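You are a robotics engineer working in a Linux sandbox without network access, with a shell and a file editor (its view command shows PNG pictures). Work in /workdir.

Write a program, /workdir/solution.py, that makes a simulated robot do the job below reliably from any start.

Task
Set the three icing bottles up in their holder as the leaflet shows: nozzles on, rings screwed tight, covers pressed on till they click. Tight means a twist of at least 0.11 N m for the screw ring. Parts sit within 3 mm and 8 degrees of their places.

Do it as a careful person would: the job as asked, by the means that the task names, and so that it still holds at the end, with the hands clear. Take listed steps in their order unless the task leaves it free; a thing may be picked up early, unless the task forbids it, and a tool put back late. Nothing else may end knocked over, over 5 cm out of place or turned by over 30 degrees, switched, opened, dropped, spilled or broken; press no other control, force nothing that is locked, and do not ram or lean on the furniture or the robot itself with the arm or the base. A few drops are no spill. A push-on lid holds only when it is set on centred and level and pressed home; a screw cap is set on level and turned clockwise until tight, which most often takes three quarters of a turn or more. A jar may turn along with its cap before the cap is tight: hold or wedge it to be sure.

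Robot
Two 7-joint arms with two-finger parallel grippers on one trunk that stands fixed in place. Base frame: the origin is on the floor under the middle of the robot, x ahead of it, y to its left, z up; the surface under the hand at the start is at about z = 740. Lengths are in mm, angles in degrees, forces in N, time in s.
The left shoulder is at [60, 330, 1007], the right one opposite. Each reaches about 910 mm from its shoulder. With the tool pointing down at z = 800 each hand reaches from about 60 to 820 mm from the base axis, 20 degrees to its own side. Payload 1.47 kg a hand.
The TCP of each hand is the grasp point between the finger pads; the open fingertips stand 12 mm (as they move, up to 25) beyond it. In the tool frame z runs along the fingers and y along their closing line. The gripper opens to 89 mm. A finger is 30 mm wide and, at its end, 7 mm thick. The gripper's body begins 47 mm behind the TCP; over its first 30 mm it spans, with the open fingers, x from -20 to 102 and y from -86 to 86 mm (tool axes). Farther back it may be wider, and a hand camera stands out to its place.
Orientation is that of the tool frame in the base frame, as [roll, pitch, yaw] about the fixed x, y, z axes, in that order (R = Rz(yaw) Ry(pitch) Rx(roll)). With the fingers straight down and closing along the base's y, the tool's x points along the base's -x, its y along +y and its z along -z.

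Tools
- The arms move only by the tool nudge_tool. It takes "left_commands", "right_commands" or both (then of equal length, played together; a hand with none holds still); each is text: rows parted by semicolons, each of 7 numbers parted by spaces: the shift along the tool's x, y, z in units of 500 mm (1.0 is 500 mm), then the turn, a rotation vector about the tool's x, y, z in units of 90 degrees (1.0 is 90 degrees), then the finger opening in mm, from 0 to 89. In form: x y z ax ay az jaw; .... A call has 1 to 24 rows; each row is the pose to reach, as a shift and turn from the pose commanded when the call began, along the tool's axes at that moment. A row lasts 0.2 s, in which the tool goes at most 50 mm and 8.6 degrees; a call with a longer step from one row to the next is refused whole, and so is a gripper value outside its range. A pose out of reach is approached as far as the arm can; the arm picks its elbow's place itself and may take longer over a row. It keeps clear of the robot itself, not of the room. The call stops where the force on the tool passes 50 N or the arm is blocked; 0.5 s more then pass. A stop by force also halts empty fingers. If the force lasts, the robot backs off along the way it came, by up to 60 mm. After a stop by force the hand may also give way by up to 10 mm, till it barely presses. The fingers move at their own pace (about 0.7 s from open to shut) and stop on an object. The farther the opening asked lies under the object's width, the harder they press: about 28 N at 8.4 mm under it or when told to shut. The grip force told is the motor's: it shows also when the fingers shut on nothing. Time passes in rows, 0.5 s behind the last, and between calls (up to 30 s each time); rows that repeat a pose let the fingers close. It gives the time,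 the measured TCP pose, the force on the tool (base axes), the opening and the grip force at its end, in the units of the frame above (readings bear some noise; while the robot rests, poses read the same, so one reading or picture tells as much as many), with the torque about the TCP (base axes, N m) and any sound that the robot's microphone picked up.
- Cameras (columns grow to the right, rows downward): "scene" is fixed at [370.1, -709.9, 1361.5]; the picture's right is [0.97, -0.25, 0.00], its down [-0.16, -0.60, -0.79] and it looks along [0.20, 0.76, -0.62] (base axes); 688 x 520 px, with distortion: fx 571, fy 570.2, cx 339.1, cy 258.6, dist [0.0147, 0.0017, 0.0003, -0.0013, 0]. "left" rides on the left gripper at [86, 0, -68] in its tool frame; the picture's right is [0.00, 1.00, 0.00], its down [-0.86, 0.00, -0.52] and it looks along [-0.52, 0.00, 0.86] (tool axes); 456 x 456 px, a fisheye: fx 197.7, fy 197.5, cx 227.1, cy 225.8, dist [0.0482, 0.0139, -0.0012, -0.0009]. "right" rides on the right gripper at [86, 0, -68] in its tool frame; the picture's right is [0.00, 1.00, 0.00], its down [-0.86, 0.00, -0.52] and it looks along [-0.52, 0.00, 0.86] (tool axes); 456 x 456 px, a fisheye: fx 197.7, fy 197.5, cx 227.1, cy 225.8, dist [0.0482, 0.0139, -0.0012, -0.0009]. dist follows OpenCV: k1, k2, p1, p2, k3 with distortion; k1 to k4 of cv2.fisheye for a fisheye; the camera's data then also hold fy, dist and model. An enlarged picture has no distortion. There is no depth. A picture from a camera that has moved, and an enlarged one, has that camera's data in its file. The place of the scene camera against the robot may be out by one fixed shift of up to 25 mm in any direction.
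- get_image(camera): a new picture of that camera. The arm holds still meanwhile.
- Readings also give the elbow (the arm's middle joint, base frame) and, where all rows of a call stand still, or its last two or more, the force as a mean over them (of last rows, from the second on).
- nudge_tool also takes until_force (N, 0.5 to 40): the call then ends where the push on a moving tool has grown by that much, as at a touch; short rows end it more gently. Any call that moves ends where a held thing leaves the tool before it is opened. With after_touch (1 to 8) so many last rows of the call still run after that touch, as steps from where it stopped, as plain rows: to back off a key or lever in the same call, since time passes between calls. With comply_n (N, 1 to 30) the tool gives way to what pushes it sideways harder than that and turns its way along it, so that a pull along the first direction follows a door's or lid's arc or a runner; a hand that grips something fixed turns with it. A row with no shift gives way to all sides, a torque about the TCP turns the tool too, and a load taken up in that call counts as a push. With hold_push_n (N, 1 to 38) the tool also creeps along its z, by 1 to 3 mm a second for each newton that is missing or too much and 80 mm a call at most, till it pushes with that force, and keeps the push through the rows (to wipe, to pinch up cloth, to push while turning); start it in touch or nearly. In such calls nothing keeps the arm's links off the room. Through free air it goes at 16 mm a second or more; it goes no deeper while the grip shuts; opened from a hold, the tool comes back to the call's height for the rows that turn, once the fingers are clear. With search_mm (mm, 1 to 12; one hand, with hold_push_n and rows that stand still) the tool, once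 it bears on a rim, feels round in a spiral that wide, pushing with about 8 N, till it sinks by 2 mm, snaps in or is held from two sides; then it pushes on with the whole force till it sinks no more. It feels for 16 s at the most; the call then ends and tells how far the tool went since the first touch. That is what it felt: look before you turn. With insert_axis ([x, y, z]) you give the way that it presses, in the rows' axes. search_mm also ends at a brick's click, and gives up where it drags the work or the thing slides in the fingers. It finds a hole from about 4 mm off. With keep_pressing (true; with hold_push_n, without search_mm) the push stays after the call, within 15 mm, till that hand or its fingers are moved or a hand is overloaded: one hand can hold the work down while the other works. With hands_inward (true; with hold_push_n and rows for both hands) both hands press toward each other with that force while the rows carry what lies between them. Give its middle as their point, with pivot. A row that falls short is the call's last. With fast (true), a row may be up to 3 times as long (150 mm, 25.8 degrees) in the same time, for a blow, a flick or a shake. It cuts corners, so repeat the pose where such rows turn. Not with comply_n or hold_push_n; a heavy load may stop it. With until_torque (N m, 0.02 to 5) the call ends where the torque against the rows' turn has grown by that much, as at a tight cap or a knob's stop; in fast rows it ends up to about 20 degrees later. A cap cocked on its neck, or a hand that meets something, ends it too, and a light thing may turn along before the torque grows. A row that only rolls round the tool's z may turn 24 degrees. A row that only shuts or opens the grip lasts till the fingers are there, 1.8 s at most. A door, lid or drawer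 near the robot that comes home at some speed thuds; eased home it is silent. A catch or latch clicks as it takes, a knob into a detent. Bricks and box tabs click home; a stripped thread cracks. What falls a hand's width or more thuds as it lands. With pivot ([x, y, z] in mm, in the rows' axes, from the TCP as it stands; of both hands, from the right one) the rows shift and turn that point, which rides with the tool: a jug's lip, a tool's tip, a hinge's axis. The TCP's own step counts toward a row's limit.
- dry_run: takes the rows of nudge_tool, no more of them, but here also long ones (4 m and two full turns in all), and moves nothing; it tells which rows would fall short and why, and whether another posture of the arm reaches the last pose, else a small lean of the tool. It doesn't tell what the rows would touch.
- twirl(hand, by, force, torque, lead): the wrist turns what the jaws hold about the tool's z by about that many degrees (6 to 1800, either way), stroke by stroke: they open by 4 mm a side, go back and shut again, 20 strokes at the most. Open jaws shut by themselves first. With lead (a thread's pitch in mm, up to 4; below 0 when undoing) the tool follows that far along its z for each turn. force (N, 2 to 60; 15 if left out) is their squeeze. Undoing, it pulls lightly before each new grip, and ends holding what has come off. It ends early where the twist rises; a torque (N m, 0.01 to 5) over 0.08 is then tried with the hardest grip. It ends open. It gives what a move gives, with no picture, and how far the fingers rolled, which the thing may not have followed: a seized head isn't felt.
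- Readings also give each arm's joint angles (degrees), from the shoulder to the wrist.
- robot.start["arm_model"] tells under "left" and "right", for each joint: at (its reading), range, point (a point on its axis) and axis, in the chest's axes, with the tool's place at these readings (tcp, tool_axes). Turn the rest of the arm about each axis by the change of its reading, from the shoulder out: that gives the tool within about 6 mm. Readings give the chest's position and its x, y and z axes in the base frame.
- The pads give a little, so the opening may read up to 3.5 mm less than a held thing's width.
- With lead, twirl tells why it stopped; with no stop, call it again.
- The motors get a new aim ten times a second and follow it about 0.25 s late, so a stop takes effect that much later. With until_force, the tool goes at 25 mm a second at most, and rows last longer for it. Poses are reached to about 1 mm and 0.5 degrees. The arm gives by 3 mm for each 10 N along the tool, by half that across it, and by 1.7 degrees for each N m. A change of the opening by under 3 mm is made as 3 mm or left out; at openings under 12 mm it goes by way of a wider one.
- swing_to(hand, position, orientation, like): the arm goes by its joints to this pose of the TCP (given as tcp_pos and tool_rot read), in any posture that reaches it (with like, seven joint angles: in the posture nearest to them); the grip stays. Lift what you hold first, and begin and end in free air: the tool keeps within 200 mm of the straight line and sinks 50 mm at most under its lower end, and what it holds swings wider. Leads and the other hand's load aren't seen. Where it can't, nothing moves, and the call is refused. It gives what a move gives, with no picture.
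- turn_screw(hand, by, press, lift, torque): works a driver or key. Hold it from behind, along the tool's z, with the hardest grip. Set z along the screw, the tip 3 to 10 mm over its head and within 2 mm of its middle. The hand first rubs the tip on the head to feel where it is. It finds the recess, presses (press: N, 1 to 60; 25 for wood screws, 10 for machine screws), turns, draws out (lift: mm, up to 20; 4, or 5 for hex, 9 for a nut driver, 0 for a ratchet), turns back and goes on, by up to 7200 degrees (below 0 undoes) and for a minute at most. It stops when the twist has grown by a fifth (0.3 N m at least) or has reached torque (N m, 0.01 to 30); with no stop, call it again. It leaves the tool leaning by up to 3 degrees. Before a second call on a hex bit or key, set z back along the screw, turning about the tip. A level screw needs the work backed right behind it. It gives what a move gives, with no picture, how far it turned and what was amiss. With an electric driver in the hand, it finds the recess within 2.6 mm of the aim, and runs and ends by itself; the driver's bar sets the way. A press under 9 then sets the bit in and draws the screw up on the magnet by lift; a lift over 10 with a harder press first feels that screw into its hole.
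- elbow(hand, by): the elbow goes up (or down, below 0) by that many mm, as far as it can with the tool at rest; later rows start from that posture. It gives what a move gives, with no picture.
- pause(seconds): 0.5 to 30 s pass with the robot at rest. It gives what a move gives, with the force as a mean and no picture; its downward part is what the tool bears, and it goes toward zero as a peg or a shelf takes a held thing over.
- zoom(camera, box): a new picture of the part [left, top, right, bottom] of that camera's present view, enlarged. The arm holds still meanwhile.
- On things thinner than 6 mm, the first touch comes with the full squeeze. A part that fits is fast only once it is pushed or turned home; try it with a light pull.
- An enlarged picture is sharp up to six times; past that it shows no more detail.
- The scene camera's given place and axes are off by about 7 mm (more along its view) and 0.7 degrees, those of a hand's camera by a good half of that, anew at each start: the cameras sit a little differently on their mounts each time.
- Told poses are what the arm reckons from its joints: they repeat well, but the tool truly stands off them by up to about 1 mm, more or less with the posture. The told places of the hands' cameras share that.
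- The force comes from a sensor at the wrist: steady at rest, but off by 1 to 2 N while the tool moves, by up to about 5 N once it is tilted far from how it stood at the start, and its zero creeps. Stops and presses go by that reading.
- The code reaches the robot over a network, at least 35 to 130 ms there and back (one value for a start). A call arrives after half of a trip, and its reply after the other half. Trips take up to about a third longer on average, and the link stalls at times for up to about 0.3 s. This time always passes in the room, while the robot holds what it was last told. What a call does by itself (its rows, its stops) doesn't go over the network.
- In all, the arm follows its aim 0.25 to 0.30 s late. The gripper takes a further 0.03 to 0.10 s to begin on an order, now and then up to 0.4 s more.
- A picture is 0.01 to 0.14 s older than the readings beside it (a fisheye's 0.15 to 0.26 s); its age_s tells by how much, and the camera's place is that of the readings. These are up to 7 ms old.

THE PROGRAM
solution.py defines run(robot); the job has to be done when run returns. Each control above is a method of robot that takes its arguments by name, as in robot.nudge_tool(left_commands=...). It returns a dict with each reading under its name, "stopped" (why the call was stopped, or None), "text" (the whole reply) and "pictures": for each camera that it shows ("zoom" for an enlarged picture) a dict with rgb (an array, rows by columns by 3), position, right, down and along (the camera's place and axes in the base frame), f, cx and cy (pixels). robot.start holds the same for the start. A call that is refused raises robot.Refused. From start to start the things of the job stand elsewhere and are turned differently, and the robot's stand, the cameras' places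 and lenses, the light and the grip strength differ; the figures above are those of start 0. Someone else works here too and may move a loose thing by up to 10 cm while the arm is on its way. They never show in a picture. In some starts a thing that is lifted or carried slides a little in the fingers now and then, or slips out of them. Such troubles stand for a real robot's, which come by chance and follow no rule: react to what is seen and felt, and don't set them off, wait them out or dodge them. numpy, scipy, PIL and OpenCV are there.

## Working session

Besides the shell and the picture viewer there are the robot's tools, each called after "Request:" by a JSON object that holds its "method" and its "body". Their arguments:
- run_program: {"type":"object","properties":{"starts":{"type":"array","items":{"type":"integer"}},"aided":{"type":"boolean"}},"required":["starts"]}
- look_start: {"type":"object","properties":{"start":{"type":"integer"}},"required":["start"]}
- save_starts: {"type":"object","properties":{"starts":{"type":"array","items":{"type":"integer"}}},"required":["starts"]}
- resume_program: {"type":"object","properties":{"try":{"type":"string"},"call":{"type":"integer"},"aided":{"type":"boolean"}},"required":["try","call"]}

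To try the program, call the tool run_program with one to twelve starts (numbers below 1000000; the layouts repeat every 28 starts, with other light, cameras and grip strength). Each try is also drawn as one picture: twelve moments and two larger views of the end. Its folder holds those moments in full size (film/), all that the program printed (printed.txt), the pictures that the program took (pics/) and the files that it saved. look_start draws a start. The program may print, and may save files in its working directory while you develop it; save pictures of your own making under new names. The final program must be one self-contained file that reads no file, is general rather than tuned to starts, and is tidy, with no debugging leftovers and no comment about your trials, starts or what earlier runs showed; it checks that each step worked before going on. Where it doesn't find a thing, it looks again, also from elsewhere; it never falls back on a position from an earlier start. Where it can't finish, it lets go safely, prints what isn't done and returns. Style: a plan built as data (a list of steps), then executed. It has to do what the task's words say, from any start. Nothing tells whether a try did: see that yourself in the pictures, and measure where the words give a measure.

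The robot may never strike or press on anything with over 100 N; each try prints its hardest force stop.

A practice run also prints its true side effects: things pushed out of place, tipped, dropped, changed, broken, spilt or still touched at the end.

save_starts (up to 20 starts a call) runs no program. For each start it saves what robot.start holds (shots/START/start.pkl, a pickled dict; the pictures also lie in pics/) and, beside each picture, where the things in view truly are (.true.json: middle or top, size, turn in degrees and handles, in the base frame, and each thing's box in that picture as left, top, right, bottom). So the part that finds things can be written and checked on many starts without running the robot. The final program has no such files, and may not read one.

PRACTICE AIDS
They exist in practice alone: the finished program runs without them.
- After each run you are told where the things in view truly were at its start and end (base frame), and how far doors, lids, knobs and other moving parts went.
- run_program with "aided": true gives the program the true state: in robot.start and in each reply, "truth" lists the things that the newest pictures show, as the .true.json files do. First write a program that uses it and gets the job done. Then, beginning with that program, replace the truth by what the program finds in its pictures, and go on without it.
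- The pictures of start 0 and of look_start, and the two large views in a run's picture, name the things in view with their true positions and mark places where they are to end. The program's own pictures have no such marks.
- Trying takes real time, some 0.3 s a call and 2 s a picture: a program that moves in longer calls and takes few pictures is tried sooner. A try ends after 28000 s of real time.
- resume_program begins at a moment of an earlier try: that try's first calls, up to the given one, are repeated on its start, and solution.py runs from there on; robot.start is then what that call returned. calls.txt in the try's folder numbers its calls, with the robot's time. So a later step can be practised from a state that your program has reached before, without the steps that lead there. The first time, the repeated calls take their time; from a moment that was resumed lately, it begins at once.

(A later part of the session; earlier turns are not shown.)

```bash
cd /workdir; for s in 0 1 2 3; do echo "--- $s"; tail -1 runs/016_start$s/log.txt; grep -n -E "^==|TROUBLE|lower\(|twist|refit_held|sits|feel_in|TEXT" runs/016_start$s/log.txt | cut -c1-200 | awk '/recover/{c++} c<2' | head -70; done
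```

```text
--- 0
END calls=371 sim=668 real=1900
1:== survey() [call 0, t=0]
30:  -> sits(red bottle) False like=0.1 off=[0.2, -0.3, -0.1] err=[-137.3, 70.1, 5.9] ttilt=0
31:  -> sits(blue bottle) False like=0.1 off=[0.4, -0.1, -0.1] err=[-119.0, -12.8, 5.9] ttilt=0
32:  -> sits(green bottle) False like=0.14 off=[-1.2, -2.6, -0.1] err=[-102.6, -98.3, 5.9] ttilt=0
47:== mount(red bottle) [call 26, t=29]
67:    -> refit_held() sup=0.59 moved=[-0.2, 0.9, -0.0] tool=[0.4, -0.9, 0.1] turn=[0.0, -0.1, 0.0] err=[-1.4, 0.1, 0.7] ttilt=0
71:    -> lower(35.0) gap 0.7
76:    -> sits(red bottle) True like=0.6 off=[0.2, 0.0, 0.4] err=[-2.5, -0.0, 0.4] ttilt=0
77:== mount(blue bottle) [call 42, t=82]
97:    TROUBLE in insert() the blue bottle is not in the fingers as it should be
98:  TROUBLE in mount(blue bottle) the blue bottle is not in the fingers as it should be
99:== recover() [call 51, t=100]
101:== survey() [call 52, t=101]
128:  -> sits(round nozzle) False like=0.28 off=[-0.5, 0.5, 0.1] err=[157.8, 127.5, 98.1] ttilt=0
129:  -> sits(red bottle) True like=0.45 off=[0.0, -0.7, 0.3] err=[-0.8, 0.3, 0.3] ttilt=0
130:  -> sits(blue bottle) False like=0.09 off=[0.0, 0.8, 0.0] err=[17.6, -81.3, 0.0] ttilt=0
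131:  -> sits(green bottle) False like=0.15 off=[-0.6, -0.4, -0.1] err=[35.3, -165.4, -0.1] ttilt=0
146:== mount(blue bottle) [call 77, t=129]
166:    -> refit_held() sup=0.54 moved=[-0.1, 0.5, -0.6] tool=[0.5, 0.3, 0.3] turn=[-0.1, -0.0, 0.2] err=[0.3, 0.7, 1.0] ttilt=0
170:    -> lower(35.0) gap 0.6
179:    -> sits(blue bottle) True like=0.6 off=[-1.0, -0.4, 0.2] err=[-1.7, 0.7, 0.2] ttilt=0
180:== mount(green bottle) [call 96, t=191]
203:    -> refit_held() sup=0.57 moved=[-0.2, 0.2, -0.2] tool=[-0.4, -0.2, 0.2] turn=[-0.2, 0.1, 0.0] err=[-1.2, 0.3, 1.0] ttilt=0
207:    -> lower(35.0) gap 1.0
212:    -> sits(green bottle) True like=0.58 off=[0.1, 1.7, 0.4] err=[-0.7, 1.1, 0.4] ttilt=0
213:== mount(round nozzle) [call 112, t=218]
237:    -> refit_held() sup=0.36 moved=[1.5, -1.0, 1.5] tool=[0.7, -0.9, -1.5] turn=[-0.4, 2.8, 0.0] err=[1.9, -0.6, 1.7] ttilt=0
241:    -> lower(19.0) gap 1.6
246:    -> sits(round nozzle) True like=0.53 off=[-0.4, 1.5, 0.1] err=[0.8, 1.3, 0.4] ttilt=0
247:== mount(star nozzle) [call 129, t=243]
270:    -> refit_held() sup=0.42 moved=[-0.5, 1.3, 1.7] tool=[0.7, -0.7, -1.7] turn=[0.4, 1.4, -0.0] err=[-1.3, 1.9, 0.9] ttilt=0
274:    -> lower(19.0) gap 1.9
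279:    -> sits(star nozzle) True like=0.56 off=[0.0, -1.7, 0.0] err=[-1.0, 0.4, -0.2] ttilt=0
280:== mount(grass nozzle) [call 146, t=268]
301:    -> refit_held() sup=0.56 moved=[1.0, 1.1, 1.6] tool=[0.2, -1.4, -1.6] turn=[0.1, 0.3, 0.0] err=[0.9, 1.1, 1.5] ttilt=0
305:    -> lower(19.0) gap 1.4
310:    -> sits(grass nozzle) True like=0.55 off=[0.0, 0.4, 0.1] err=[0.4, 1.1, 0.8] ttilt=0
311:== mount(red ring) [call 163, t=294]
333:    -> refit_held() sup=0.58 moved=[-0.9, 0.9, 1.1] tool=[1.1, -0.7, -1.1] turn=[-0.4, -0.1, -0.0] err=[-1.5, 0.6, 0.9] ttilt=1
337:    -> lower(52.0) gap 1.5
342:    -> sits(red ring) True like=0.54 off=[-0.4, -0.1, 0.2] err=[-2.1, 0.3, -0.0] ttilt=0
343:== screw(red ring) [call 180, t=324]
360:  -> twist() 0.020
372:  -> twist() 0.000
383:  -> twist() 0.010
393:  -> twist() 0.010
404:  -> twist() 0.080
416:      TROUBLE in refind(red ring, 6) the red ring is not where it was
417:    TROUBLE in reach(red ring) the red ring is not where it was
418:  TROUBLE in screw(red ring) the red ring is not where it was
--- 1
END calls=351 sim=636 real=1933
1:== survey() [call 0, t=0]
30:  -> sits(red bottle) False like=0.1 off=[-0.1, 0.4, -0.0] err=[81.4, -87.4, 6.0] ttilt=0
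31:  -> sits(blue bottle) False like=0.08 off=[-0.0, -0.8, 0.1] err=[81.6, -173.6, 6.1] ttilt=0
32:  -> sits(green bottle) False like=0.18 off=[-1.0, 0.6, -0.0] err=[80.8, -257.3, 6.0] ttilt=0
47:== mount(red bottle) [call 26, t=30]
68:    -> refit_held() sup=0.59 moved=[0.1, -0.4, 0.1] tool=[-0.0, 0.5, -0.1] turn=[0.1, -0.1, 0.0] err=[0.2, -0.9, -0.3] ttilt=0
72:    -> lower(35.0) gap 0.0
77:    -> sits(red bottle) True like=0.6 off=[1.3, 1.2, 0.2] err=[0.2, -0.1, 0.2] ttilt=0
78:== mount(blue bottle) [call 42, t=86]
99:    -> refit_held() sup=0.53 moved=[-0.1, -0.9, 0.0] tool=[-0.7, 0.5, -0.0] turn=[0.2, -0.2, 0.0] err=[-0.2, 0.2, 0.3] ttilt=0
103:    -> lower(35.0) gap 0.3
108:    -> sits(blue bottle) True like=0.59 off=[0.9, 0.1, -0.1] err=[-0.1, -0.9, -0.1] ttilt=0
109:== mount(green bottle) [call 58, t=114]
131:    -> refit_held() sup=0.58 moved=[-1.2, -2.2, 1.9] tool=[1.9, 2.4, -1.2] turn=[0.1, -0.6, 0.0] err=[0.4, -4.2, 1.4] ttilt=0
135:    -> lower(35.0) gap 1.9
140:    -> sits(green bottle) True like=0.57 off=[-0.0, 1.6, 0.3] err=[-0.6, -2.1, 0.3] ttilt=0
141:== mount(round nozzle) [call 75, t=141]
161:    -> refit_held() sup=0.33 moved=[1.5, -1.7, 0.4] tool=[0.7, 2.0, -0.4] turn=[-0.3, 1.0, 0.0] err=[3.7, -0.8, 0.9] ttilt=0
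165:    -> lower(19.0) gap 0.3
170:    -> sits(round nozzle) True like=0.57 off=[-1.6, -0.7, 0.0] err=[1.4, -2.3, 0.2] ttilt=0
171:== mount(star nozzle) [call 91, t=164]
193:    -> refit_held() sup=0.43 moved=[0.1, -0.2, -0.3] tool=[-0.1, 0.2, 0.3] turn=[0.1, 0.1, 0.0] err=[0.7, -0.4, -0.2] ttilt=0
197:    -> lower(19.0) gap -0.1
202:    -> sits(star nozzle) True like=0.6 off=[0.1, 0.0, 0.1] err=[0.5, 0.6, -0.5] ttilt=0
203:== mount(grass nozzle) [call 108, t=192]
223:    -> refit_held() sup=0.46 moved=[0.5, -0.5, -0.8] tool=[-0.0, 0.6, 0.8] turn=[-0.2, 0.1, -0.0] err=[0.7, -0.7, 0.0] ttilt=1
227:    -> lower(19.0) gap -0.9
232:    -> sits(grass nozzle) True like=0.62 off=[0.2, 1.1, 0.0] err=[-0.0, 0.1, 0.6] ttilt=0
233:== mount(red ring) [call 124, t=214]
254:    -> refit_held() sup=0.54 moved=[0.0, -0.2, -0.1] tool=[0.0, 0.1, 0.1] turn=[0.1, -0.7, 0.0] err=[0.4, 0.0, -0.2] ttilt=0
258:    -> lower(52.0) gap 0.7
263:    -> sits(red ring) True like=0.58 off=[0.4, -0.7, 0.2] err=[0.1, -0.5, -0.1] ttilt=0
264:== screw(red ring) [call 140, t=241]
281:  -> twist() 0.003
292:  -> twist() 0.018
302:  -> twist() 0.025
313:  -> twist() 0.027
324:  -> twist() 0.069
334:      TROUBLE in refind(red ring, 6) the red ring is not where it was
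335:    TROUBLE in reach(red ring) the red ring is not where it was
336:  TROUBLE in screw(red ring) the red ring is not where it was
337:== recover() [call 197, t=334]
338:== survey() [call 197, t=334]
366:  -> sits(red cover) False like=0.03 off=[2.5, -1.8, -0.0] err=[173.2, -64.4, 109.0] ttilt=97
367:  -> sits(red ring) False like=0.06 off=[-0.0, 1.8, -7.8] err=[-120.3, 71.2, 82.7] ttilt=0
368:  -> sits(round nozzle) False like=0.06 off=[2.2, 1.9, -0.0] err=[379.9, -535.8, -154.0] ttilt=1
369:  -> sits(red bottle) False like=0.1 off=[-0.5, -1.2, 0.1] err=[-1.8, 83.2, 0.1] ttilt=0
370:  -> sits(blue ring) False like=0.21 off=[-0.9, -1.6, -7.8] err=[-121.0, -17.3, 82.7] ttilt=0
371:  -> sits(star nozzle) True like=0.46 off=[0.6, 0.6, 0.2] err=[0.6, -0.0, -0.3] ttilt=0
372:  -> sits(green ring) False like=0.27 off=[-0.5, 1.2, -8.3] err=[-120.2, -99.5, 82.2] ttilt=0
373:  -> sits(grass nozzle) True like=0.61 off=[0.7, 1.1, 0.3] err=[-0.1, 0.5, 0.5] ttilt=0
388:== mount(red bottle) [call 223, t=366]
394:        TROUBLE in refind(red bottle, 8) the red bottle is not where it was
395:      TROUBLE in reach(red bottle) the red bottle is not where it was
396:    TROUBLE in take(red bottle) the red bottle is not where it was
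397:  TROUBLE in mount(red bottle) the red bottle is not where it was
--- 2
END calls=388 sim=662 real=1819
1:== survey() [call 0, t=0]
30:  -> sits(red bottle) False like=0.1 off=[0.0, 0.7, -0.1] err=[-85.7, 54.5, 5.9] ttilt=0
31:  -> sits(blue bottle) False like=0.11 off=[0.3, -0.4, 0.0] err=[-83.8, -31.6, 6.0] ttilt=0
32:  -> sits(green bottle) False like=0.09 off=[-0.5, -0.0, 0.1] err=[-83.1, -116.2, 6.1] ttilt=0
47:== mount(red bottle) [call 26, t=28]
72:    -> refit_held() sup=0.61 moved=[1.2, -0.8, 1.4] tool=[1.8, 0.6, -1.0] turn=[0.1, -0.2, 0.0] err=[0.1, -1.1, 1.0] ttilt=0
76:    -> lower(35.0) gap 1.5
81:    -> sits(red bottle) True like=0.61 off=[-0.1, 0.8, 0.2] err=[-0.3, -0.5, 0.2] ttilt=0
82:== mount(blue bottle) [call 43, t=83]
103:    -> refit_held() sup=0.58 moved=[-0.8, -1.5, -1.2] tool=[0.5, 1.2, 1.3] turn=[-0.2, 0.1, -0.0] err=[-1.1, -1.5, 2.5] ttilt=1
107:    -> lower(35.0) gap 2.5
112:    -> sits(blue bottle) True like=0.6 off=[0.1, 0.9, 0.3] err=[-1.6, -0.1, 0.3] ttilt=0
113:== mount(green bottle) [call 59, t=105]
135:    -> refit_held() sup=0.59 moved=[-0.5, -0.6, 1.1] tool=[0.7, 0.8, -1.0] turn=[0.1, -0.2, 0.0] err=[-1.2, -0.4, 1.3] ttilt=0
139:    -> lower(35.0) gap 1.1
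144:    -> sits(green bottle) True like=0.55 off=[1.5, 0.2, 0.4] err=[-0.6, -0.2, 0.4] ttilt=0
145:== mount(round nozzle) [call 75, t=128]
165:    -> refit_held() sup=0.44 moved=[1.4, -0.3, 0.3] tool=[0.9, 0.4, -0.3] turn=[0.2, 1.4, -0.0] err=[-0.2, -1.0, 0.0] ttilt=0
169:    -> lower(19.0) gap 0.1
174:    -> sits(round nozzle) True like=0.54 off=[-1.5, 0.2, 0.1] err=[-1.4, -0.4, 0.2] ttilt=0
175:== mount(star nozzle) [call 91, t=148]
196:    -> refit_held() sup=0.42 moved=[-0.8, -1.1, 0.9] tool=[0.2, 1.4, -0.8] turn=[0.5, 1.2, -0.0] err=[-1.4, -0.4, 0.0] ttilt=0
200:    -> lower(19.0) gap 0.7
205:    -> sits(star nozzle) True like=0.58 off=[-0.2, -0.0, 0.0] err=[-1.8, -0.1, -0.2] ttilt=0
206:== mount(grass nozzle) [call 107, t=170]
225:    -> refit_held() sup=0.55 moved=[-0.4, -1.1, 1.8] tool=[0.7, 0.9, -1.7] turn=[-0.6, 0.4, -0.1] err=[-0.5, -1.4, 1.3] ttilt=1
229:    -> lower(19.0) gap 1.6
234:    -> sits(grass nozzle) True like=0.58 off=[-0.5, 0.2, 0.0] err=[-1.9, 0.1, 0.7] ttilt=0
235:== mount(red ring) [call 123, t=189]
258:    -> refit_held() sup=0.52 moved=[1.5, -0.5, 1.6] tool=[1.1, 1.4, -1.4] turn=[0.3, -0.4, 0.1] err=[-0.1, -0.8, 1.7] ttilt=0
262:    -> lower(52.0) gap 2.3
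267:    -> sits(red ring) True like=0.46 off=[0.0, 0.6, -0.7] err=[-0.7, -1.2, -1.0] ttilt=0
268:== screw(red ring) [call 140, t=219]
284:  -> twist() 0.029
294:  -> twist() 0.040
306:  -> twist() 0.010
318:  -> twist() 0.032
329:  -> twist() 0.080
339:      TROUBLE in refind(red ring, 6) the red ring is not where it was
340:    TROUBLE in reach(red ring) the red ring is not where it was
341:  TROUBLE in screw(red ring) the red ring is not where it was
342:== recover() [call 198, t=309]
343:== survey() [call 198, t=309]
371:  -> sits(red cover) False like=0.11 off=[1.2, 2.1, -0.0] err=[-101.3, 179.1, 109.0] ttilt=96
372:  -> sits(red ring) False like=0.08 off=[-0.1, -0.4, -0.1] err=[137.5, 52.7, 90.4] ttilt=0
373:  -> sits(round nozzle) False like=0.07 off=[1.5, 0.8, -0.0] err=[337.0, -443.1, -151.0] ttilt=0
374:  -> sits(red bottle) False like=0.09 off=[-0.0, 0.7, 0.1] err=[-1.5, 84.7, 0.1] ttilt=0
375:  -> sits(blue ring) False like=0.19 off=[-2.3, 0.4, -5.8] err=[136.8, -31.6, 84.7] ttilt=0
376:  -> sits(star nozzle) True like=0.5 off=[-0.5, -0.2, 0.1] err=[-0.4, -0.2, -0.4] ttilt=0
377:  -> sits(green ring) False like=0.25 off=[-2.1, -0.0, -6.0] err=[138.5, -117.0, 84.5] ttilt=0
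378:  -> sits(grass nozzle) True like=0.52 off=[0.5, 1.2, 0.3] err=[0.1, 0.3, 0.5] ttilt=0
393:== mount(red bottle) [call 224, t=342]
401:        TROUBLE in refind(red bottle, 8) the red bottle is not where it was
402:      TROUBLE in reach(red bottle) the red bottle is not where it was
403:    TROUBLE in take(red bottle) the red bottle is not where it was
404:  TROUBLE in mount(red bottle) the red bottle is not where it was
--- 3
END calls=396 sim=723 real=2110
1:== survey() [call 0, t=0]
30:  -> sits(red bottle) False like=0.1 off=[0.1, -0.9, 0.2] err=[101.9, -133.8, 6.2] ttilt=0
31:  -> sits(blue bottle) False like=0.11 off=[-0.0, -0.1, -0.0] err=[96.7, -217.9, 6.0] ttilt=0
32:  -> sits(green bottle) False like=0.17 off=[-0.2, -2.4, -0.1] err=[91.6, -305.0, 5.9] ttilt=0
47:== mount(red bottle) [call 26, t=30]
70:    -> refit_held() sup=0.54 moved=[0.1, 0.1, 0.4] tool=[0.0, -0.1, -0.4] turn=[-0.0, 0.0, 0.0] err=[-0.8, 0.4, 0.6] ttilt=0
74:    -> lower(35.0) gap 0.4
79:    -> sits(red bottle) True like=0.54 off=[0.8, 0.2, 0.4] err=[-0.5, 0.9, 0.4] ttilt=0
80:== mount(blue bottle) [call 43, t=88]
106:    -> refit_held() sup=0.55 moved=[0.5, -0.4, 1.1] tool=[0.2, 0.5, -1.1] turn=[-0.1, -0.1, -0.0] err=[0.4, -0.7, 0.7] ttilt=0
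110:    -> lower(35.0) gap 1.0
115:    -> sits(blue bottle) True like=0.54 off=[1.7, 0.1, 0.5] err=[0.7, -0.4, 0.5] ttilt=0
116:== mount(green bottle) [call 60, t=119]
139:    -> refit_held() sup=0.55 moved=[0.9, -0.4, 1.4] tool=[0.6, 1.0, -1.4] turn=[0.0, -0.2, 0.0] err=[0.1, -0.5, 1.4] ttilt=0
143:    -> lower(35.0) gap 1.3
148:    -> sits(green bottle) True like=0.58 off=[-0.7, -1.1, 0.2] err=[-0.4, -1.1, 0.2] ttilt=0
149:== mount(round nozzle) [call 76, t=144]
172:    -> refit_held() sup=0.40 moved=[-0.3, -0.5, 0.0] tool=[0.2, 0.5, -0.0] turn=[0.1, 0.3, -0.0] err=[-0.5, 0.1, 0.0] ttilt=0
176:    -> lower(19.0) gap -0.4
181:    -> sits(round nozzle) True like=0.51 off=[-0.1, -0.3, 0.1] err=[-0.8, 0.0, 0.5] ttilt=0
182:== mount(star nozzle) [call 93, t=170]
192:        TROUBLE in refind(star nozzle, 6) the star nozzle is not where it was
193:      TROUBLE in reach(star nozzle) the star nozzle is not where it was
194:    TROUBLE in take(star nozzle) the star nozzle is not where it was
195:  TROUBLE in mount(star nozzle) the star nozzle is not where it was
196:== recover() [call 97, t=174]
197:== survey() [call 97, t=174]
225:  -> sits(red ring) False like=0.2 off=[-1.1, 1.9, -6.9] err=[-121.2, 64.0, 83.6] ttilt=0
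226:  -> sits(round nozzle) True like=0.48 off=[0.7, 0.4, 0.1] err=[-0.4, 0.5, 0.1] ttilt=0
227:  -> sits(star nozzle) False like=0.31 off=[0.6, -0.1, 0.0] err=[-136.8, -173.8, 97.5] ttilt=0
228:  -> sits(blue bottle) True like=0.58 off=[0.7, -0.1, -0.2] err=[-0.7, 0.2, -0.2] ttilt=0
229:  -> sits(grass nozzle) False like=0.42 off=[-0.8, -1.3, -0.1] err=[8.6, -262.9, 98.1] ttilt=0
230:  -> sits(green bottle) True like=0.61 off=[-0.6, -0.9, -0.4] err=[-0.2, -0.4, -0.4] ttilt=0
245:== mount(star nozzle) [call 123, t=206]
267:    -> refit_held() sup=0.43 moved=[-0.4, -0.9, 0.3] tool=[0.2, 1.1, -0.2] turn=[1.0, 1.2, 0.2] err=[-1.7, 0.4, -0.4] ttilt=0
271:    -> lower(19.0) gap 0.5
276:    -> sits(star nozzle) True like=0.56 off=[0.7, -1.1, 0.1] err=[-0.7, -0.4, -0.6] ttilt=0
277:== mount(grass nozzle) [call 140, t=249]
297:    -> refit_held() sup=0.52 moved=[-1.8, 1.0, -0.9] tool=[-2.0, 0.6, 0.5] turn=[-0.0, -0.5, -0.0] err=[-0.1, -0.0, 1.8] ttilt=1
301:    -> lower(19.0) gap -0.7
308:    -> sits(grass nozzle) True like=0.54 off=[0.6, -0.0, 0.1] err=[-0.8, 0.7, -0.1] ttilt=0
309:== mount(red ring) [call 158, t=274]
331:    -> refit_held() sup=0.50 moved=[1.1, 0.8, 1.9] tool=[1.9, 0.2, -1.6] turn=[0.1, -0.7, 0.0] err=[-0.5, -0.4, 1.7] ttilt=0
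335:    -> lower(52.0) gap 2.9
340:    -> sits(red ring) True like=0.42 off=[-0.5, 1.5, 0.3] err=[-1.2, -0.5, -0.2] ttilt=0
341:== screw(red ring) [call 175, t=304]
357:  -> twist() 0.020
368:  -> twist() 0.030
379:  -> twist() 0.020
390:  -> twist() 0.031
400:  -> twist() 0.058
411:      TROUBLE in refind(red ring, 6) the red ring is not where it was
412:    TROUBLE in reach(red ring) the red ring is not where it was
413:  TROUBLE in screw(red ring) the red ring is not where it was
```

```bash
cd /workdir && sed -n '88,101p;135,137p;160,178p;343,375p' runs/016_start0/log.txt | cut -c1-330; echo; sed -n '182,195p;232,238p' runs/016_start3/log.txt | cut -c1-250; grep -h STOP runs/016*/log.txt | sed 's/.*STOP//' | sed 's/[0-9]\+/N/g' | sort | uniq -c
```

```text
      #46 91.8 nudge l n=3 d=[-13.6, 1.4, 64.9] a=[-0.0, -0.0, 0.1] j=58  p= [716.3, 153.9, 876.3] [-180.0, -11.9, -14.9] F= [-0.1, 0.1, 0.4] T= [-0.01, -0.01, 0.0] w= 58.0 0.1 q= [15, 37, 0, 83, 0, 48, 0]  
      #47 look l r=76 px=0.35 age=0.23
      -> refind(blue bottle, 6) like=0.59 moved=[-0.1, 0.1, 0.0] err=[0.7, 1.7, 0.0] ttilt=0
      #48 92.8 nudge l n=1 d=[-0.3, -1.8, -1.1] a=[-0.0, 0.1, 0.1] j=58  p= [716.1, 156.2, 877.9] [-180.0, -12.0, -14.9] F= [0.1, -0.3, 0.1] T= [0.02, 0.02, 0.01] w= 58.0 0.1 q= [14, 37, 0, 83, 0, 48, 0]  
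      #49 96.6 nudge l n=16 d=[-14.0, 0.3, 66.8] a=[-0.0, -0.0, 0.1] j=58 {'until_force': 6} p= [716.0, 156.0, 809.1] [-180.0, -12.0, -15.4] F= [0.2, 0.2, 0.3] T= [-0.02, 0.04, 0.0] w= 58.0 0.0 q= [14, 43, 1, 86, 0, 40, 0]  
    -> reach(blue bottle) high by -0.5
    #50 98.2 nudge l n=1 d=[0.0, 0.0, -0.0] a=[0.0, -0.0, -0.0] j=0  p= [716.0, 155.9, 809.2] [-180.0, -12.0, -15.4] F= [0.1, 0.1, 0.2] T= [-0.03, 0.03, 0.0] w= 44.1 27.3 q= [14, 43, 1, 86, 0, 40, 0]  
  insert() 
    #51 100.1 nudge l n=5 d=[36.5, 0.0, -171.5] a=[0.0, -0.0, -0.0] j=0  p= [716.0, 156.0, 985.7] [180.0, -12.4, -15.4] F= [-0.2, -0.4, 0.3] T= [0.06, -0.01, 0.0] w= 0.0 20.7 q= [14, 32, 1, 73, 0, 62, 0] STOP stopped in row 5 (left hand): the held thing left the tool; the commanded pose is now the measured one HEARD thud
    TROUBLE in insert() the blue bottle is not in the fingers as it should be
  TROUBLE in mount(blue bottle) the blue bottle is not in the fingers as it should be
== recover() [call 51, t=100]
  #52 101.1 nudge l n=1 d=[0.0, 0.0, 0.0] a=[-0.0, 0.0, -0.0] j=14  p= [716.0, 156.1, 985.5] [180.0, -12.3, -15.4] F= [0.3, -0.2, 0.3] T= [0.03, 0.04, 0.0] w= 14.1 0.2 q= [14, 32, 1, 73, 0, 62, 0]  
== survey() [call 52, t=101]
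      round nozzle ([403.4, -72.4, 758.0], 0) m=False err=[-2.6, 3.6, 0.0] ttilt=0
      red ring ([416.5, -330.3, 752.5], 0) m=False err=[-1.5, 0.7, -0.5] ttilt=0
      red cover ([678.9, -253.6, 755.4], 96) m=False err=[-1.1, 0.4, -0.6] ttilt=96
    #85 168.3 nudge l n=1 d=[0.0, 0.0, 0.0] a=[0.0, 0.0, 0.0] j=0  p= [710.3, 257.8, 777.9] [179.7, -30.1, -86.2] F= [-0.3, -0.3, 1.1] T= [0.11, -0.06, 0.01] w= 44.1 27.7 q= [-5, 50, 4, 79, 34, 56, -109]  
  insert() 
    #86 170.1 nudge l n=5 d=[87.9, 0.8, -151.6] a=[0.0, -0.0, 0.0] j=0  p= [709.6, 257.4, 952.5] [179.6, -30.1, -86.1] F= [-0.3, -0.3, -0.9] T= [0.11, -0.04, 0.02] w= 44.1 27.8 q= [-4, 38, 1, 71, 31, 74, -99]  
    #87 173.1 swing l to=[567.2, -36.2, 983.9] like=[50, 17, 0, 108, -76, 54, -66]  p= [567.0, -36.4, 984.7] [179.6, 59.8, -165.1] F= [1.3, 0.0, -1.4] T= [-0.02, 0.11, 0.06] w= 44.1 27.8 q= [48, 17, 2, 108, -76, 54, -66]  
    #88 174.7 nudge l n=4 d=[116.6, -0.4, 68.2] a=[0.1, -0.1, -0.1] j=0  p= [568.0, -36.8, 849.1] [-179.8, 60.2, -164.5] F= [1.2, -0.3, -1.2] T= [-0.01, 0.13, 0.09] w= 44.1 27.9 q= [51, 32, -2, 108, -87, 51, -48]  
    #89 look l r=70 px=0.36 age=0.227
    -> refit_held() sup=0.54 moved=[-0.1, 0.5, -0.6] tool=[0.5, 0.3, 0.3] turn=[-0.1, -0.0, 0.2] err=[0.3, 0.7, 1.0] ttilt=0
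    -> refind(wooden holder, 6) like=0.64 moved=[0.8, 0.1, 0.0] err=[0.3, 1.1, 0.0] ttilt=0
      #90 175.8 nudge l n=1 d=[-1.1, 0.4, -0.4] a=[0.1, 0.3, -0.1] j=0  p= [568.5, -35.8, 850.0] [-179.5, 59.4, -164.3] F= [1.1, -0.8, -1.1] T= [0.04, 0.13, 0.15] w= 44.1 27.4 q= [50, 31, -1, 109, -86, 50, -48]  
      #91 180.0 nudge l n=17 d=[33.7, -0.3, 19.3] a=[-0.1, -0.5, 0.0] j=0 {'until_force': 4} p= [568.8, -36.7, 815.8] [-179.8, 60.1, -164.5] F= [1.6, -0.6, 0.1] T= [-0.01, 0.08, 0.09] w= 44.1 28.0 q= [51, 36, -2, 107, -89, 51, -44] STOP stopped in row 17 (left hand): the force on the tool changed by as much as was asked; the com
    -> lower(35.0) gap 0.6
    release() 
      #92 181.0 nudge l n=1 d=[0.0, 0.0, -0.0] a=[0.0, 0.0, -0.0] j=58  p= [567.8, -36.5, 815.7] [-179.7, 60.1, -164.5] F= [1.4, -0.5, -0.1] T= [0.02, 0.08, 0.11] w= 58.3 0.0 q= [51, 36, -2, 107, -89, 51, -44]  
      #93 182.7 nudge l n=5 d=[-137.4, -0.4, -79.0] a=[-0.0, -0.0, -0.0] j=58  p= [567.5, -36.0, 974.0] [-179.8, 60.0, -164.5] F= [1.2, -0.1, 0.0] T= [0.0, 0.09, 0.07] w= 58.3 0.0 q= [49, 18, 1, 109, -77, 54, -64]  
    -> sweep(blue bottle) right cost=3 lean=0 angle=320
    park() 
      #94 186.1 swing l to=[270.1, 539.9, 1010.0] like=[-45, -36, 0, 142, 0, 74, 0]  p= [269.7, 540.0, 1010.2] [179.8, 0.1, 45.3] F= [-0.3, 0.3, 0.4] T= [-0.05, -0.03, 0.0] w= 58.3 0.1 q= [-44, -36, -1, 142, 0, 74, 1]  
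    #95 190.9 swing r to=[584.3, -32.0, 940.2] like=[30, 27, 0, 85, 0, 68, -160]  p= [584.2, -32.4, 940.1] [-179.8, 0.0, -170.1] F= [0.5, -0.5, 0.0] T= [0.08, 0.07, 0.0] w= 58.0 0.0 q= [29, 27, 0, 85, 0, 68, -160]  
    #96 look r r=70 px=0.32 age=0.23
== screw(red ring) [call 180, t=324]
  -> sweep(red ring) left cost=5 lean=0 angle=320
  reach(red ring) 
    park() 
      #181 328.1 swing r to=[270.3, -540.1, 1010.0] like=[-45, -36, 0, 142, 0, 74, 0]  p= [271.3, -540.6, 1010.0] [179.8, 0.1, -45.0] F= [0.4, 0.1, -0.1] T= [-0.01, 0.05, 0.01] w= 52.1 0.1 q= [-44, -36, -1, 141, -1, 74, 1]  
    #182 332.9 swing l to=[561.9, 51.3, 966.8] like=[29, 20, 0, 91, 0, 69, 159]  p= [562.2, 51.2, 967.2] [179.8, 0.0, 130.2] F= [-0.3, 0.0, 0.4] T= [0.0, -0.04, 0.0] w= 35.1 0.0 q= [29, 20, 0, 91, 0, 69, 159]  
    #183 334.1 nudge l n=3 d=[0.3, -0.4, 57.2] a=[0.2, -0.0, 0.2] j=52  p= [561.1, 51.4, 909.3] [-179.7, 0.2, 129.7] F= [-0.4, -0.2, 0.4] T= [0.03, -0.05, -0.01] w= 52.4 0.0 q= [29, 22, 0, 97, 0, 60, 158]  
    #184 look l r=43 px=0.19 age=0.221
    -> refind(red ring, 6) like=0.46 moved=[3.4, -0.3, 0.0] err=[1.3, -0.0, -0.0] ttilt=0
    #185 335.2 nudge l n=1 d=[-3.0, 3.0, -0.7] a=[-0.3, 0.2, -0.3] j=52  p= [565.9, 51.3, 909.8] [179.8, -0.1, 130.2] F= [-0.1, -0.4, 0.4] T= [0.06, -0.02, 0.01] w= 52.4 0.0 q= [29, 23, 0, 96, 0, 61, 159]  
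    #186 338.2 nudge l n=12 d=[0.0, -0.8, 50.9] a=[0.2, -0.1, 0.2] j=52 {'until_force': 6} p= [565.2, 51.2, 859.3] [179.8, -0.1, 130.2] F= [-0.4, -0.2, 0.4] T= [0.03, -0.05, 0.0] w= 52.4 0.3 q= [30, 27, -1, 99, 0, 54, 159]  
  -> reach(red ring) high by 0.4
  #187 339.2 nudge l n=1 d=[0.0, -0.0, -0.0] a=[0.0, 0.0, -0.0] j=0  p= [565.3, 51.0, 859.6] [179.8, -0.1, 129.7] F= [-0.7, -0.4, 0.4] T= [0.05, -0.1, 0.01] w= 37.6 27.9 q= [30, 27, 0, 99, 0, 54, 159]  
  #188 340.1 nudge l n=1 d=[0.0, -0.1, 5.0] a=[-0.0, -0.0, 0.0] j=0  p= [565.9, 50.2, 859.2] [179.7, -0.1, 129.7] F= [-2.8, 0.8, 8.0] T= [0.13, 0.02, 0.02] w= 37.6 27.6 q= [30, 27, -1, 99, 0, 54, 159]  
  #189 340.9 nudge l n=1 d=[1.3, -0.1, 2.2] a=[0.1, -0.0, 0.0] j=0  p= [566.1, 50.6, 859.3] [-180.0, 0.1, 129.7] F= [-1.8, 0.2, 10.1] T= [0.2, -0.08, 0.02] w= 37.6 27.8 q= [29, 27, 0, 99, 0, 54, 158]  
  #190 341.8 nudge l n=1 d=[1.0, -0.5, 1.2] a=[-0.2, 0.2, 0.0] j=0  p= [565.8, 50.6, 859.2] [179.8, 0.2, 129.7] F= [-0.7, -0.5, 10.5] T= [0.14, -0.13, -0.01] w= 37.6 28.0 q= [29, 27, 0, 99, 0, 54, 158]  
  #191 345.2 nudge l n=14 d=[-0.0, 0.0, 0.0] a=[-0.0, -0.0, -40.0] j=0  p= [565.2, 51.1, 857.6] [179.8, 0.3, 170.1] F= [1.2, -1.5, 9.6] T= [0.01, -0.08, 0.03] w= 37.6 27.8 q= [-15, 40, 55, 98, -37, 62, -138]  
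  -> twist() 0.020
  #192 346.0 nudge l n=1 d=[-0.2, -0.1, -4.6] a=[0.0, -0.0, -0.0] j=0  p= [564.7, 51.3, 857.7] [179.8, 0.1, 170.1] F= [2.1, -1.7, 2.5] T= [-0.07, -0.22, -0.02] w= 37.6 28.1 q= [-15, 40, 55, 98, -37, 62, -138]  
  #193 346.9 nudge l n=1 d=[-0.8, -0.2, -1.0] a=[-0.0, -0.2, -0.0] j=0  p= [564.3, 51.3, 857.7] [179.8, 0.2, 170.1] F= [1.3, -1.3, 2.4] T= [0.02, -0.16, -0.01] w= 37.6 28.1 q= [-15, 40, 55, 98, -37, 62, -138]  
  #194 347.7 nudge l n=1 d=[-1.1, -0.1, -1.0] a=[-0.0, -0.1, -0.0] j=0  p= [564.9, 51.1, 857.6] [179.8, 0.0, 170.1] F= [-0.4, -0.7, 1.0] T= [0.03, -0.05, 0.01] w= 37.6 28.3 q= [-15, 40, 55, 98, -37, 62, -138]  
  #195 348.7 nudge l n=1 d=[0.0, -0.0, 0.0] a=[0.0, -0.0, -0.0] j=52  p= [564.9, 51.2, 857.5] [179.8, 0.0, 170.1] F= [-0.5, -0.4, 0.4] T= [0.06, -0.07, 0.0] w= 52.1 0.0 q= [-15, 40, 55, 98, -37, 62, -138]  
  #196 352.4 nudge l n=14 d=[0.0, -0.0, 0.0] a=[0.0, -0.0, 40.0] j=52  p= [565.2, 51.4, 858.0] [-180.0, 0.0, 130.0] F= [-0.5, -0.3, 0.2] T= [0.05, -0.08, 0.01] w= 52.1 0.0 q= [29, 27, 0, 100, 0, 54, 159]  
  #197 353.2 nudge l n=1 d=[-0.2, -0.1, 0.5] a=[-0.2, 0.1, -0.2] j=52  p= [565.2, 51.3, 857.1] [179.6, -0.2, 130.0] F= [-0.2, -0.1, 0.4] T= [0.0, -0.03, 0.01] w= 52.1 0.0 q= [30, 27, -1, 99, 0, 54, 159]  
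  #198 354.5 nudge l n=1 d=[0.0, -0.0, 0.0] a=[-0.0, 0.0, -0.0] j=0  p= [565.1, 51.1, 857.3] [179.6, -0.2, 130.0] F= [-0.3, -0.2, 0.3] T= [0.04, -0.06, 0.01] w= 38.0 28.1 q= [30, 27, -1, 99, 0, 54, 159]  
  #199 355.3 nudge l n=1 d=[0.0, -0.0, 5.0] a=[-0.0, 0.0, -0.0] j=0  p= [565.7, 50.4, 857.4] [179.5, -0.2, 130.0] F= [-2.5, 0.7, 7.7] T= [0.12, 0.04, 0.02] w= 38.0 28.1 q= [30, 27, -1, 99, 0, 54, 159]  
  #200 356.1 nudge l n=1 d=[1.2, -0.2, 2.4] a=[0.1, 0.0, -0.0] j=0  p= [565.3, 50.5, 857.3] [179.4, 0.1, 130.0] F= [-2.1, 0.0, 9.8] T= [0.14, -0.02, 0.02] w= 38.0 27.7 q= [30, 27, -1, 100, 0, 53, 159]  
  #201 357.1 nudge l n=1 d=[0.8, 0.1, 1.3] a=[0.2, 0.3, 0.0] j=0  p= [565.8, 50.6, 857.3] [179.7, -0.1, 129.9] F= [-2.5, -0.8, 12.4] T= [0.11, -0.07, 0.03] w= 38.0 28.0 q= [30, 27, -1, 99, 0, 54, 159]  
  #202 360.5 nudge l n=14 d=[0.0, -0.0, 0.0] a=[-0.0, 0.0, -40.0] j=0  p= [565.4, 50.8, 855.1] [179.9, 0.2, 170.2] F= [0.4, -0.4, 9.4] T= [0.05, -0.01, 0.01] w= 37.6 28.3 q= [-15, 41, 56, 98, -38, 62, -137]  
  -> twist() 0.000
  #203 361.4 nudge l n=1 d=[-0.1, 0.0, -4.5] a=[-0.0, 0.0, -0.0] j=0  p= [564.4, 51.4, 855.0] [179.9, 0.2, 170.1] F= [1.2, -1.7, 2.6] T= [0.03, -0.15, -0.01] w= 37.6 27.5 q= [-15, 41, 56, 98, -38, 62, -137]  
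  #204 362.2 nudge l n=1 d=[-1.3, -0.5, -1.1] a=[-0.0, 0.0, -0.1] j=0  p= [564.8, 51.5, 855.0] [179.9, 0.0, 170.1] F= [0.2, -2.3, 2.3] T= [-0.06, -0.11, 0.0] w= 37.6 27.9 q= [-15, 41, 56, 98, -38, 62, -137]  
  #205 363.2 nudge l n=1 d=[0.0, 0.0, -0.0] a=[-0.0, 0.0, 0.0] j=52  p= [565.0, 52.5, 854.2] [179.4, -0.5, 170.1] F= [-0.3, -0.3, 0.3] T= [0.04, -0.05, 0.0] w= 52.1 0.0 q= [-15, 42, 55, 97, -38, 63, -137]  

== mount(star nozzle) [call 93, t=170]
  -> carry(star nozzle) left cost=8 lean=12 direct=True
  take(star nozzle) 
    reach(star nozzle) 
      #94 172.3 swing l to=[731.8, 123.3, 968.6] like=[16, 40, 0, 64, 3, 65, -15]  p= [731.8, 123.3, 968.3] [-180.0, -11.8, -29.8] F= [-0.5, 0.3, -0.8] T= [-0.03, -0.1, 0.01] w= 35.3 0.0 q= [17, 40, -1, 63, 4, 65, -15]  
      #95 look l r=150 px=0.72 age=0.198
      -> refind(red ring, 8) like=0.49 moved=[2.2, 2.3, 0.0] err=[1.4, 2.0, -0.5] ttilt=0
      -> refind(star nozzle, 8) like=0.45 moved=[0.7, -0.6, 0.0] err=[1.2, 1.3, -0.5] ttilt=0
      #96 174.4 nudge l n=5 d=[-37.7, 0.2, 184.8] a=[-0.0, 0.2, 0.2] j=36  p= [732.5, 122.6, 779.9] [-179.9, -11.9, -30.3] F= [-1.1, 0.3, -0.7] T= [-0.02, -0.17, 0.01] w= 35.3 0.2 q= [16, 51, 0, 76, 4, 41, -16]  
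      #97 look l r=43 px=0.20 age=0.196
        TROUBLE in refind(star nozzle, 6) the star nozzle is not where it was
      TROUBLE in reach(star nozzle) the star nozzle is not where it was
    TROUBLE in take(star nozzle) the star nozzle is not where it was
  TROUBLE in mount(star nozzle) the star nozzle is not where it was
      wooden holder ([592.7, -41.7, 755.0], 0) m=False err=[-0.3, -0.7, 0.0] ttilt=0
      red bottle ([597.9, 43.1, 797.0], 0) m=True err=[-1.1, 0.1, 0.0] ttilt=0
      round nozzle ([598.6, 43.5, 856.1], 0) m=True err=[-0.4, 0.5, 0.1] ttilt=0
      red ring ([717.4, -18.8, 752.5], 0) m=False err=[-0.6, 0.2, -0.5] ttilt=0
      red cover ([724.3, -100.2, 755.4], 96) m=False err=[-0.7, -0.2, -0.6] ttilt=96
      blue bottle ([593.3, -41.8, 796.8], 0) m=True err=[-0.7, 0.2, -0.2] ttilt=0
      star nozzle ([729.2, 131.9, 758.5], 0) m=False err=[-0.8, -0.1, -0.5] ttilt=0
     14  stopped in row N (left hand): the force on the tool changed by as much as was asked; the commanded pose now l 
      1  stopped in row N (left hand): the force on the tool changed by as much as was asked; the commanded pose now li 
      1  stopped in row N (left hand): the held thing left the tool; the commanded pose is now the measured one HEARD thud
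     13  stopped in row N (right hand): the force on the tool changed by as much as was asked; the commanded pose now  
      1  stopped in row N (right hand): the force on the tool changed by as much as was asked; the commanded pose now l 
```

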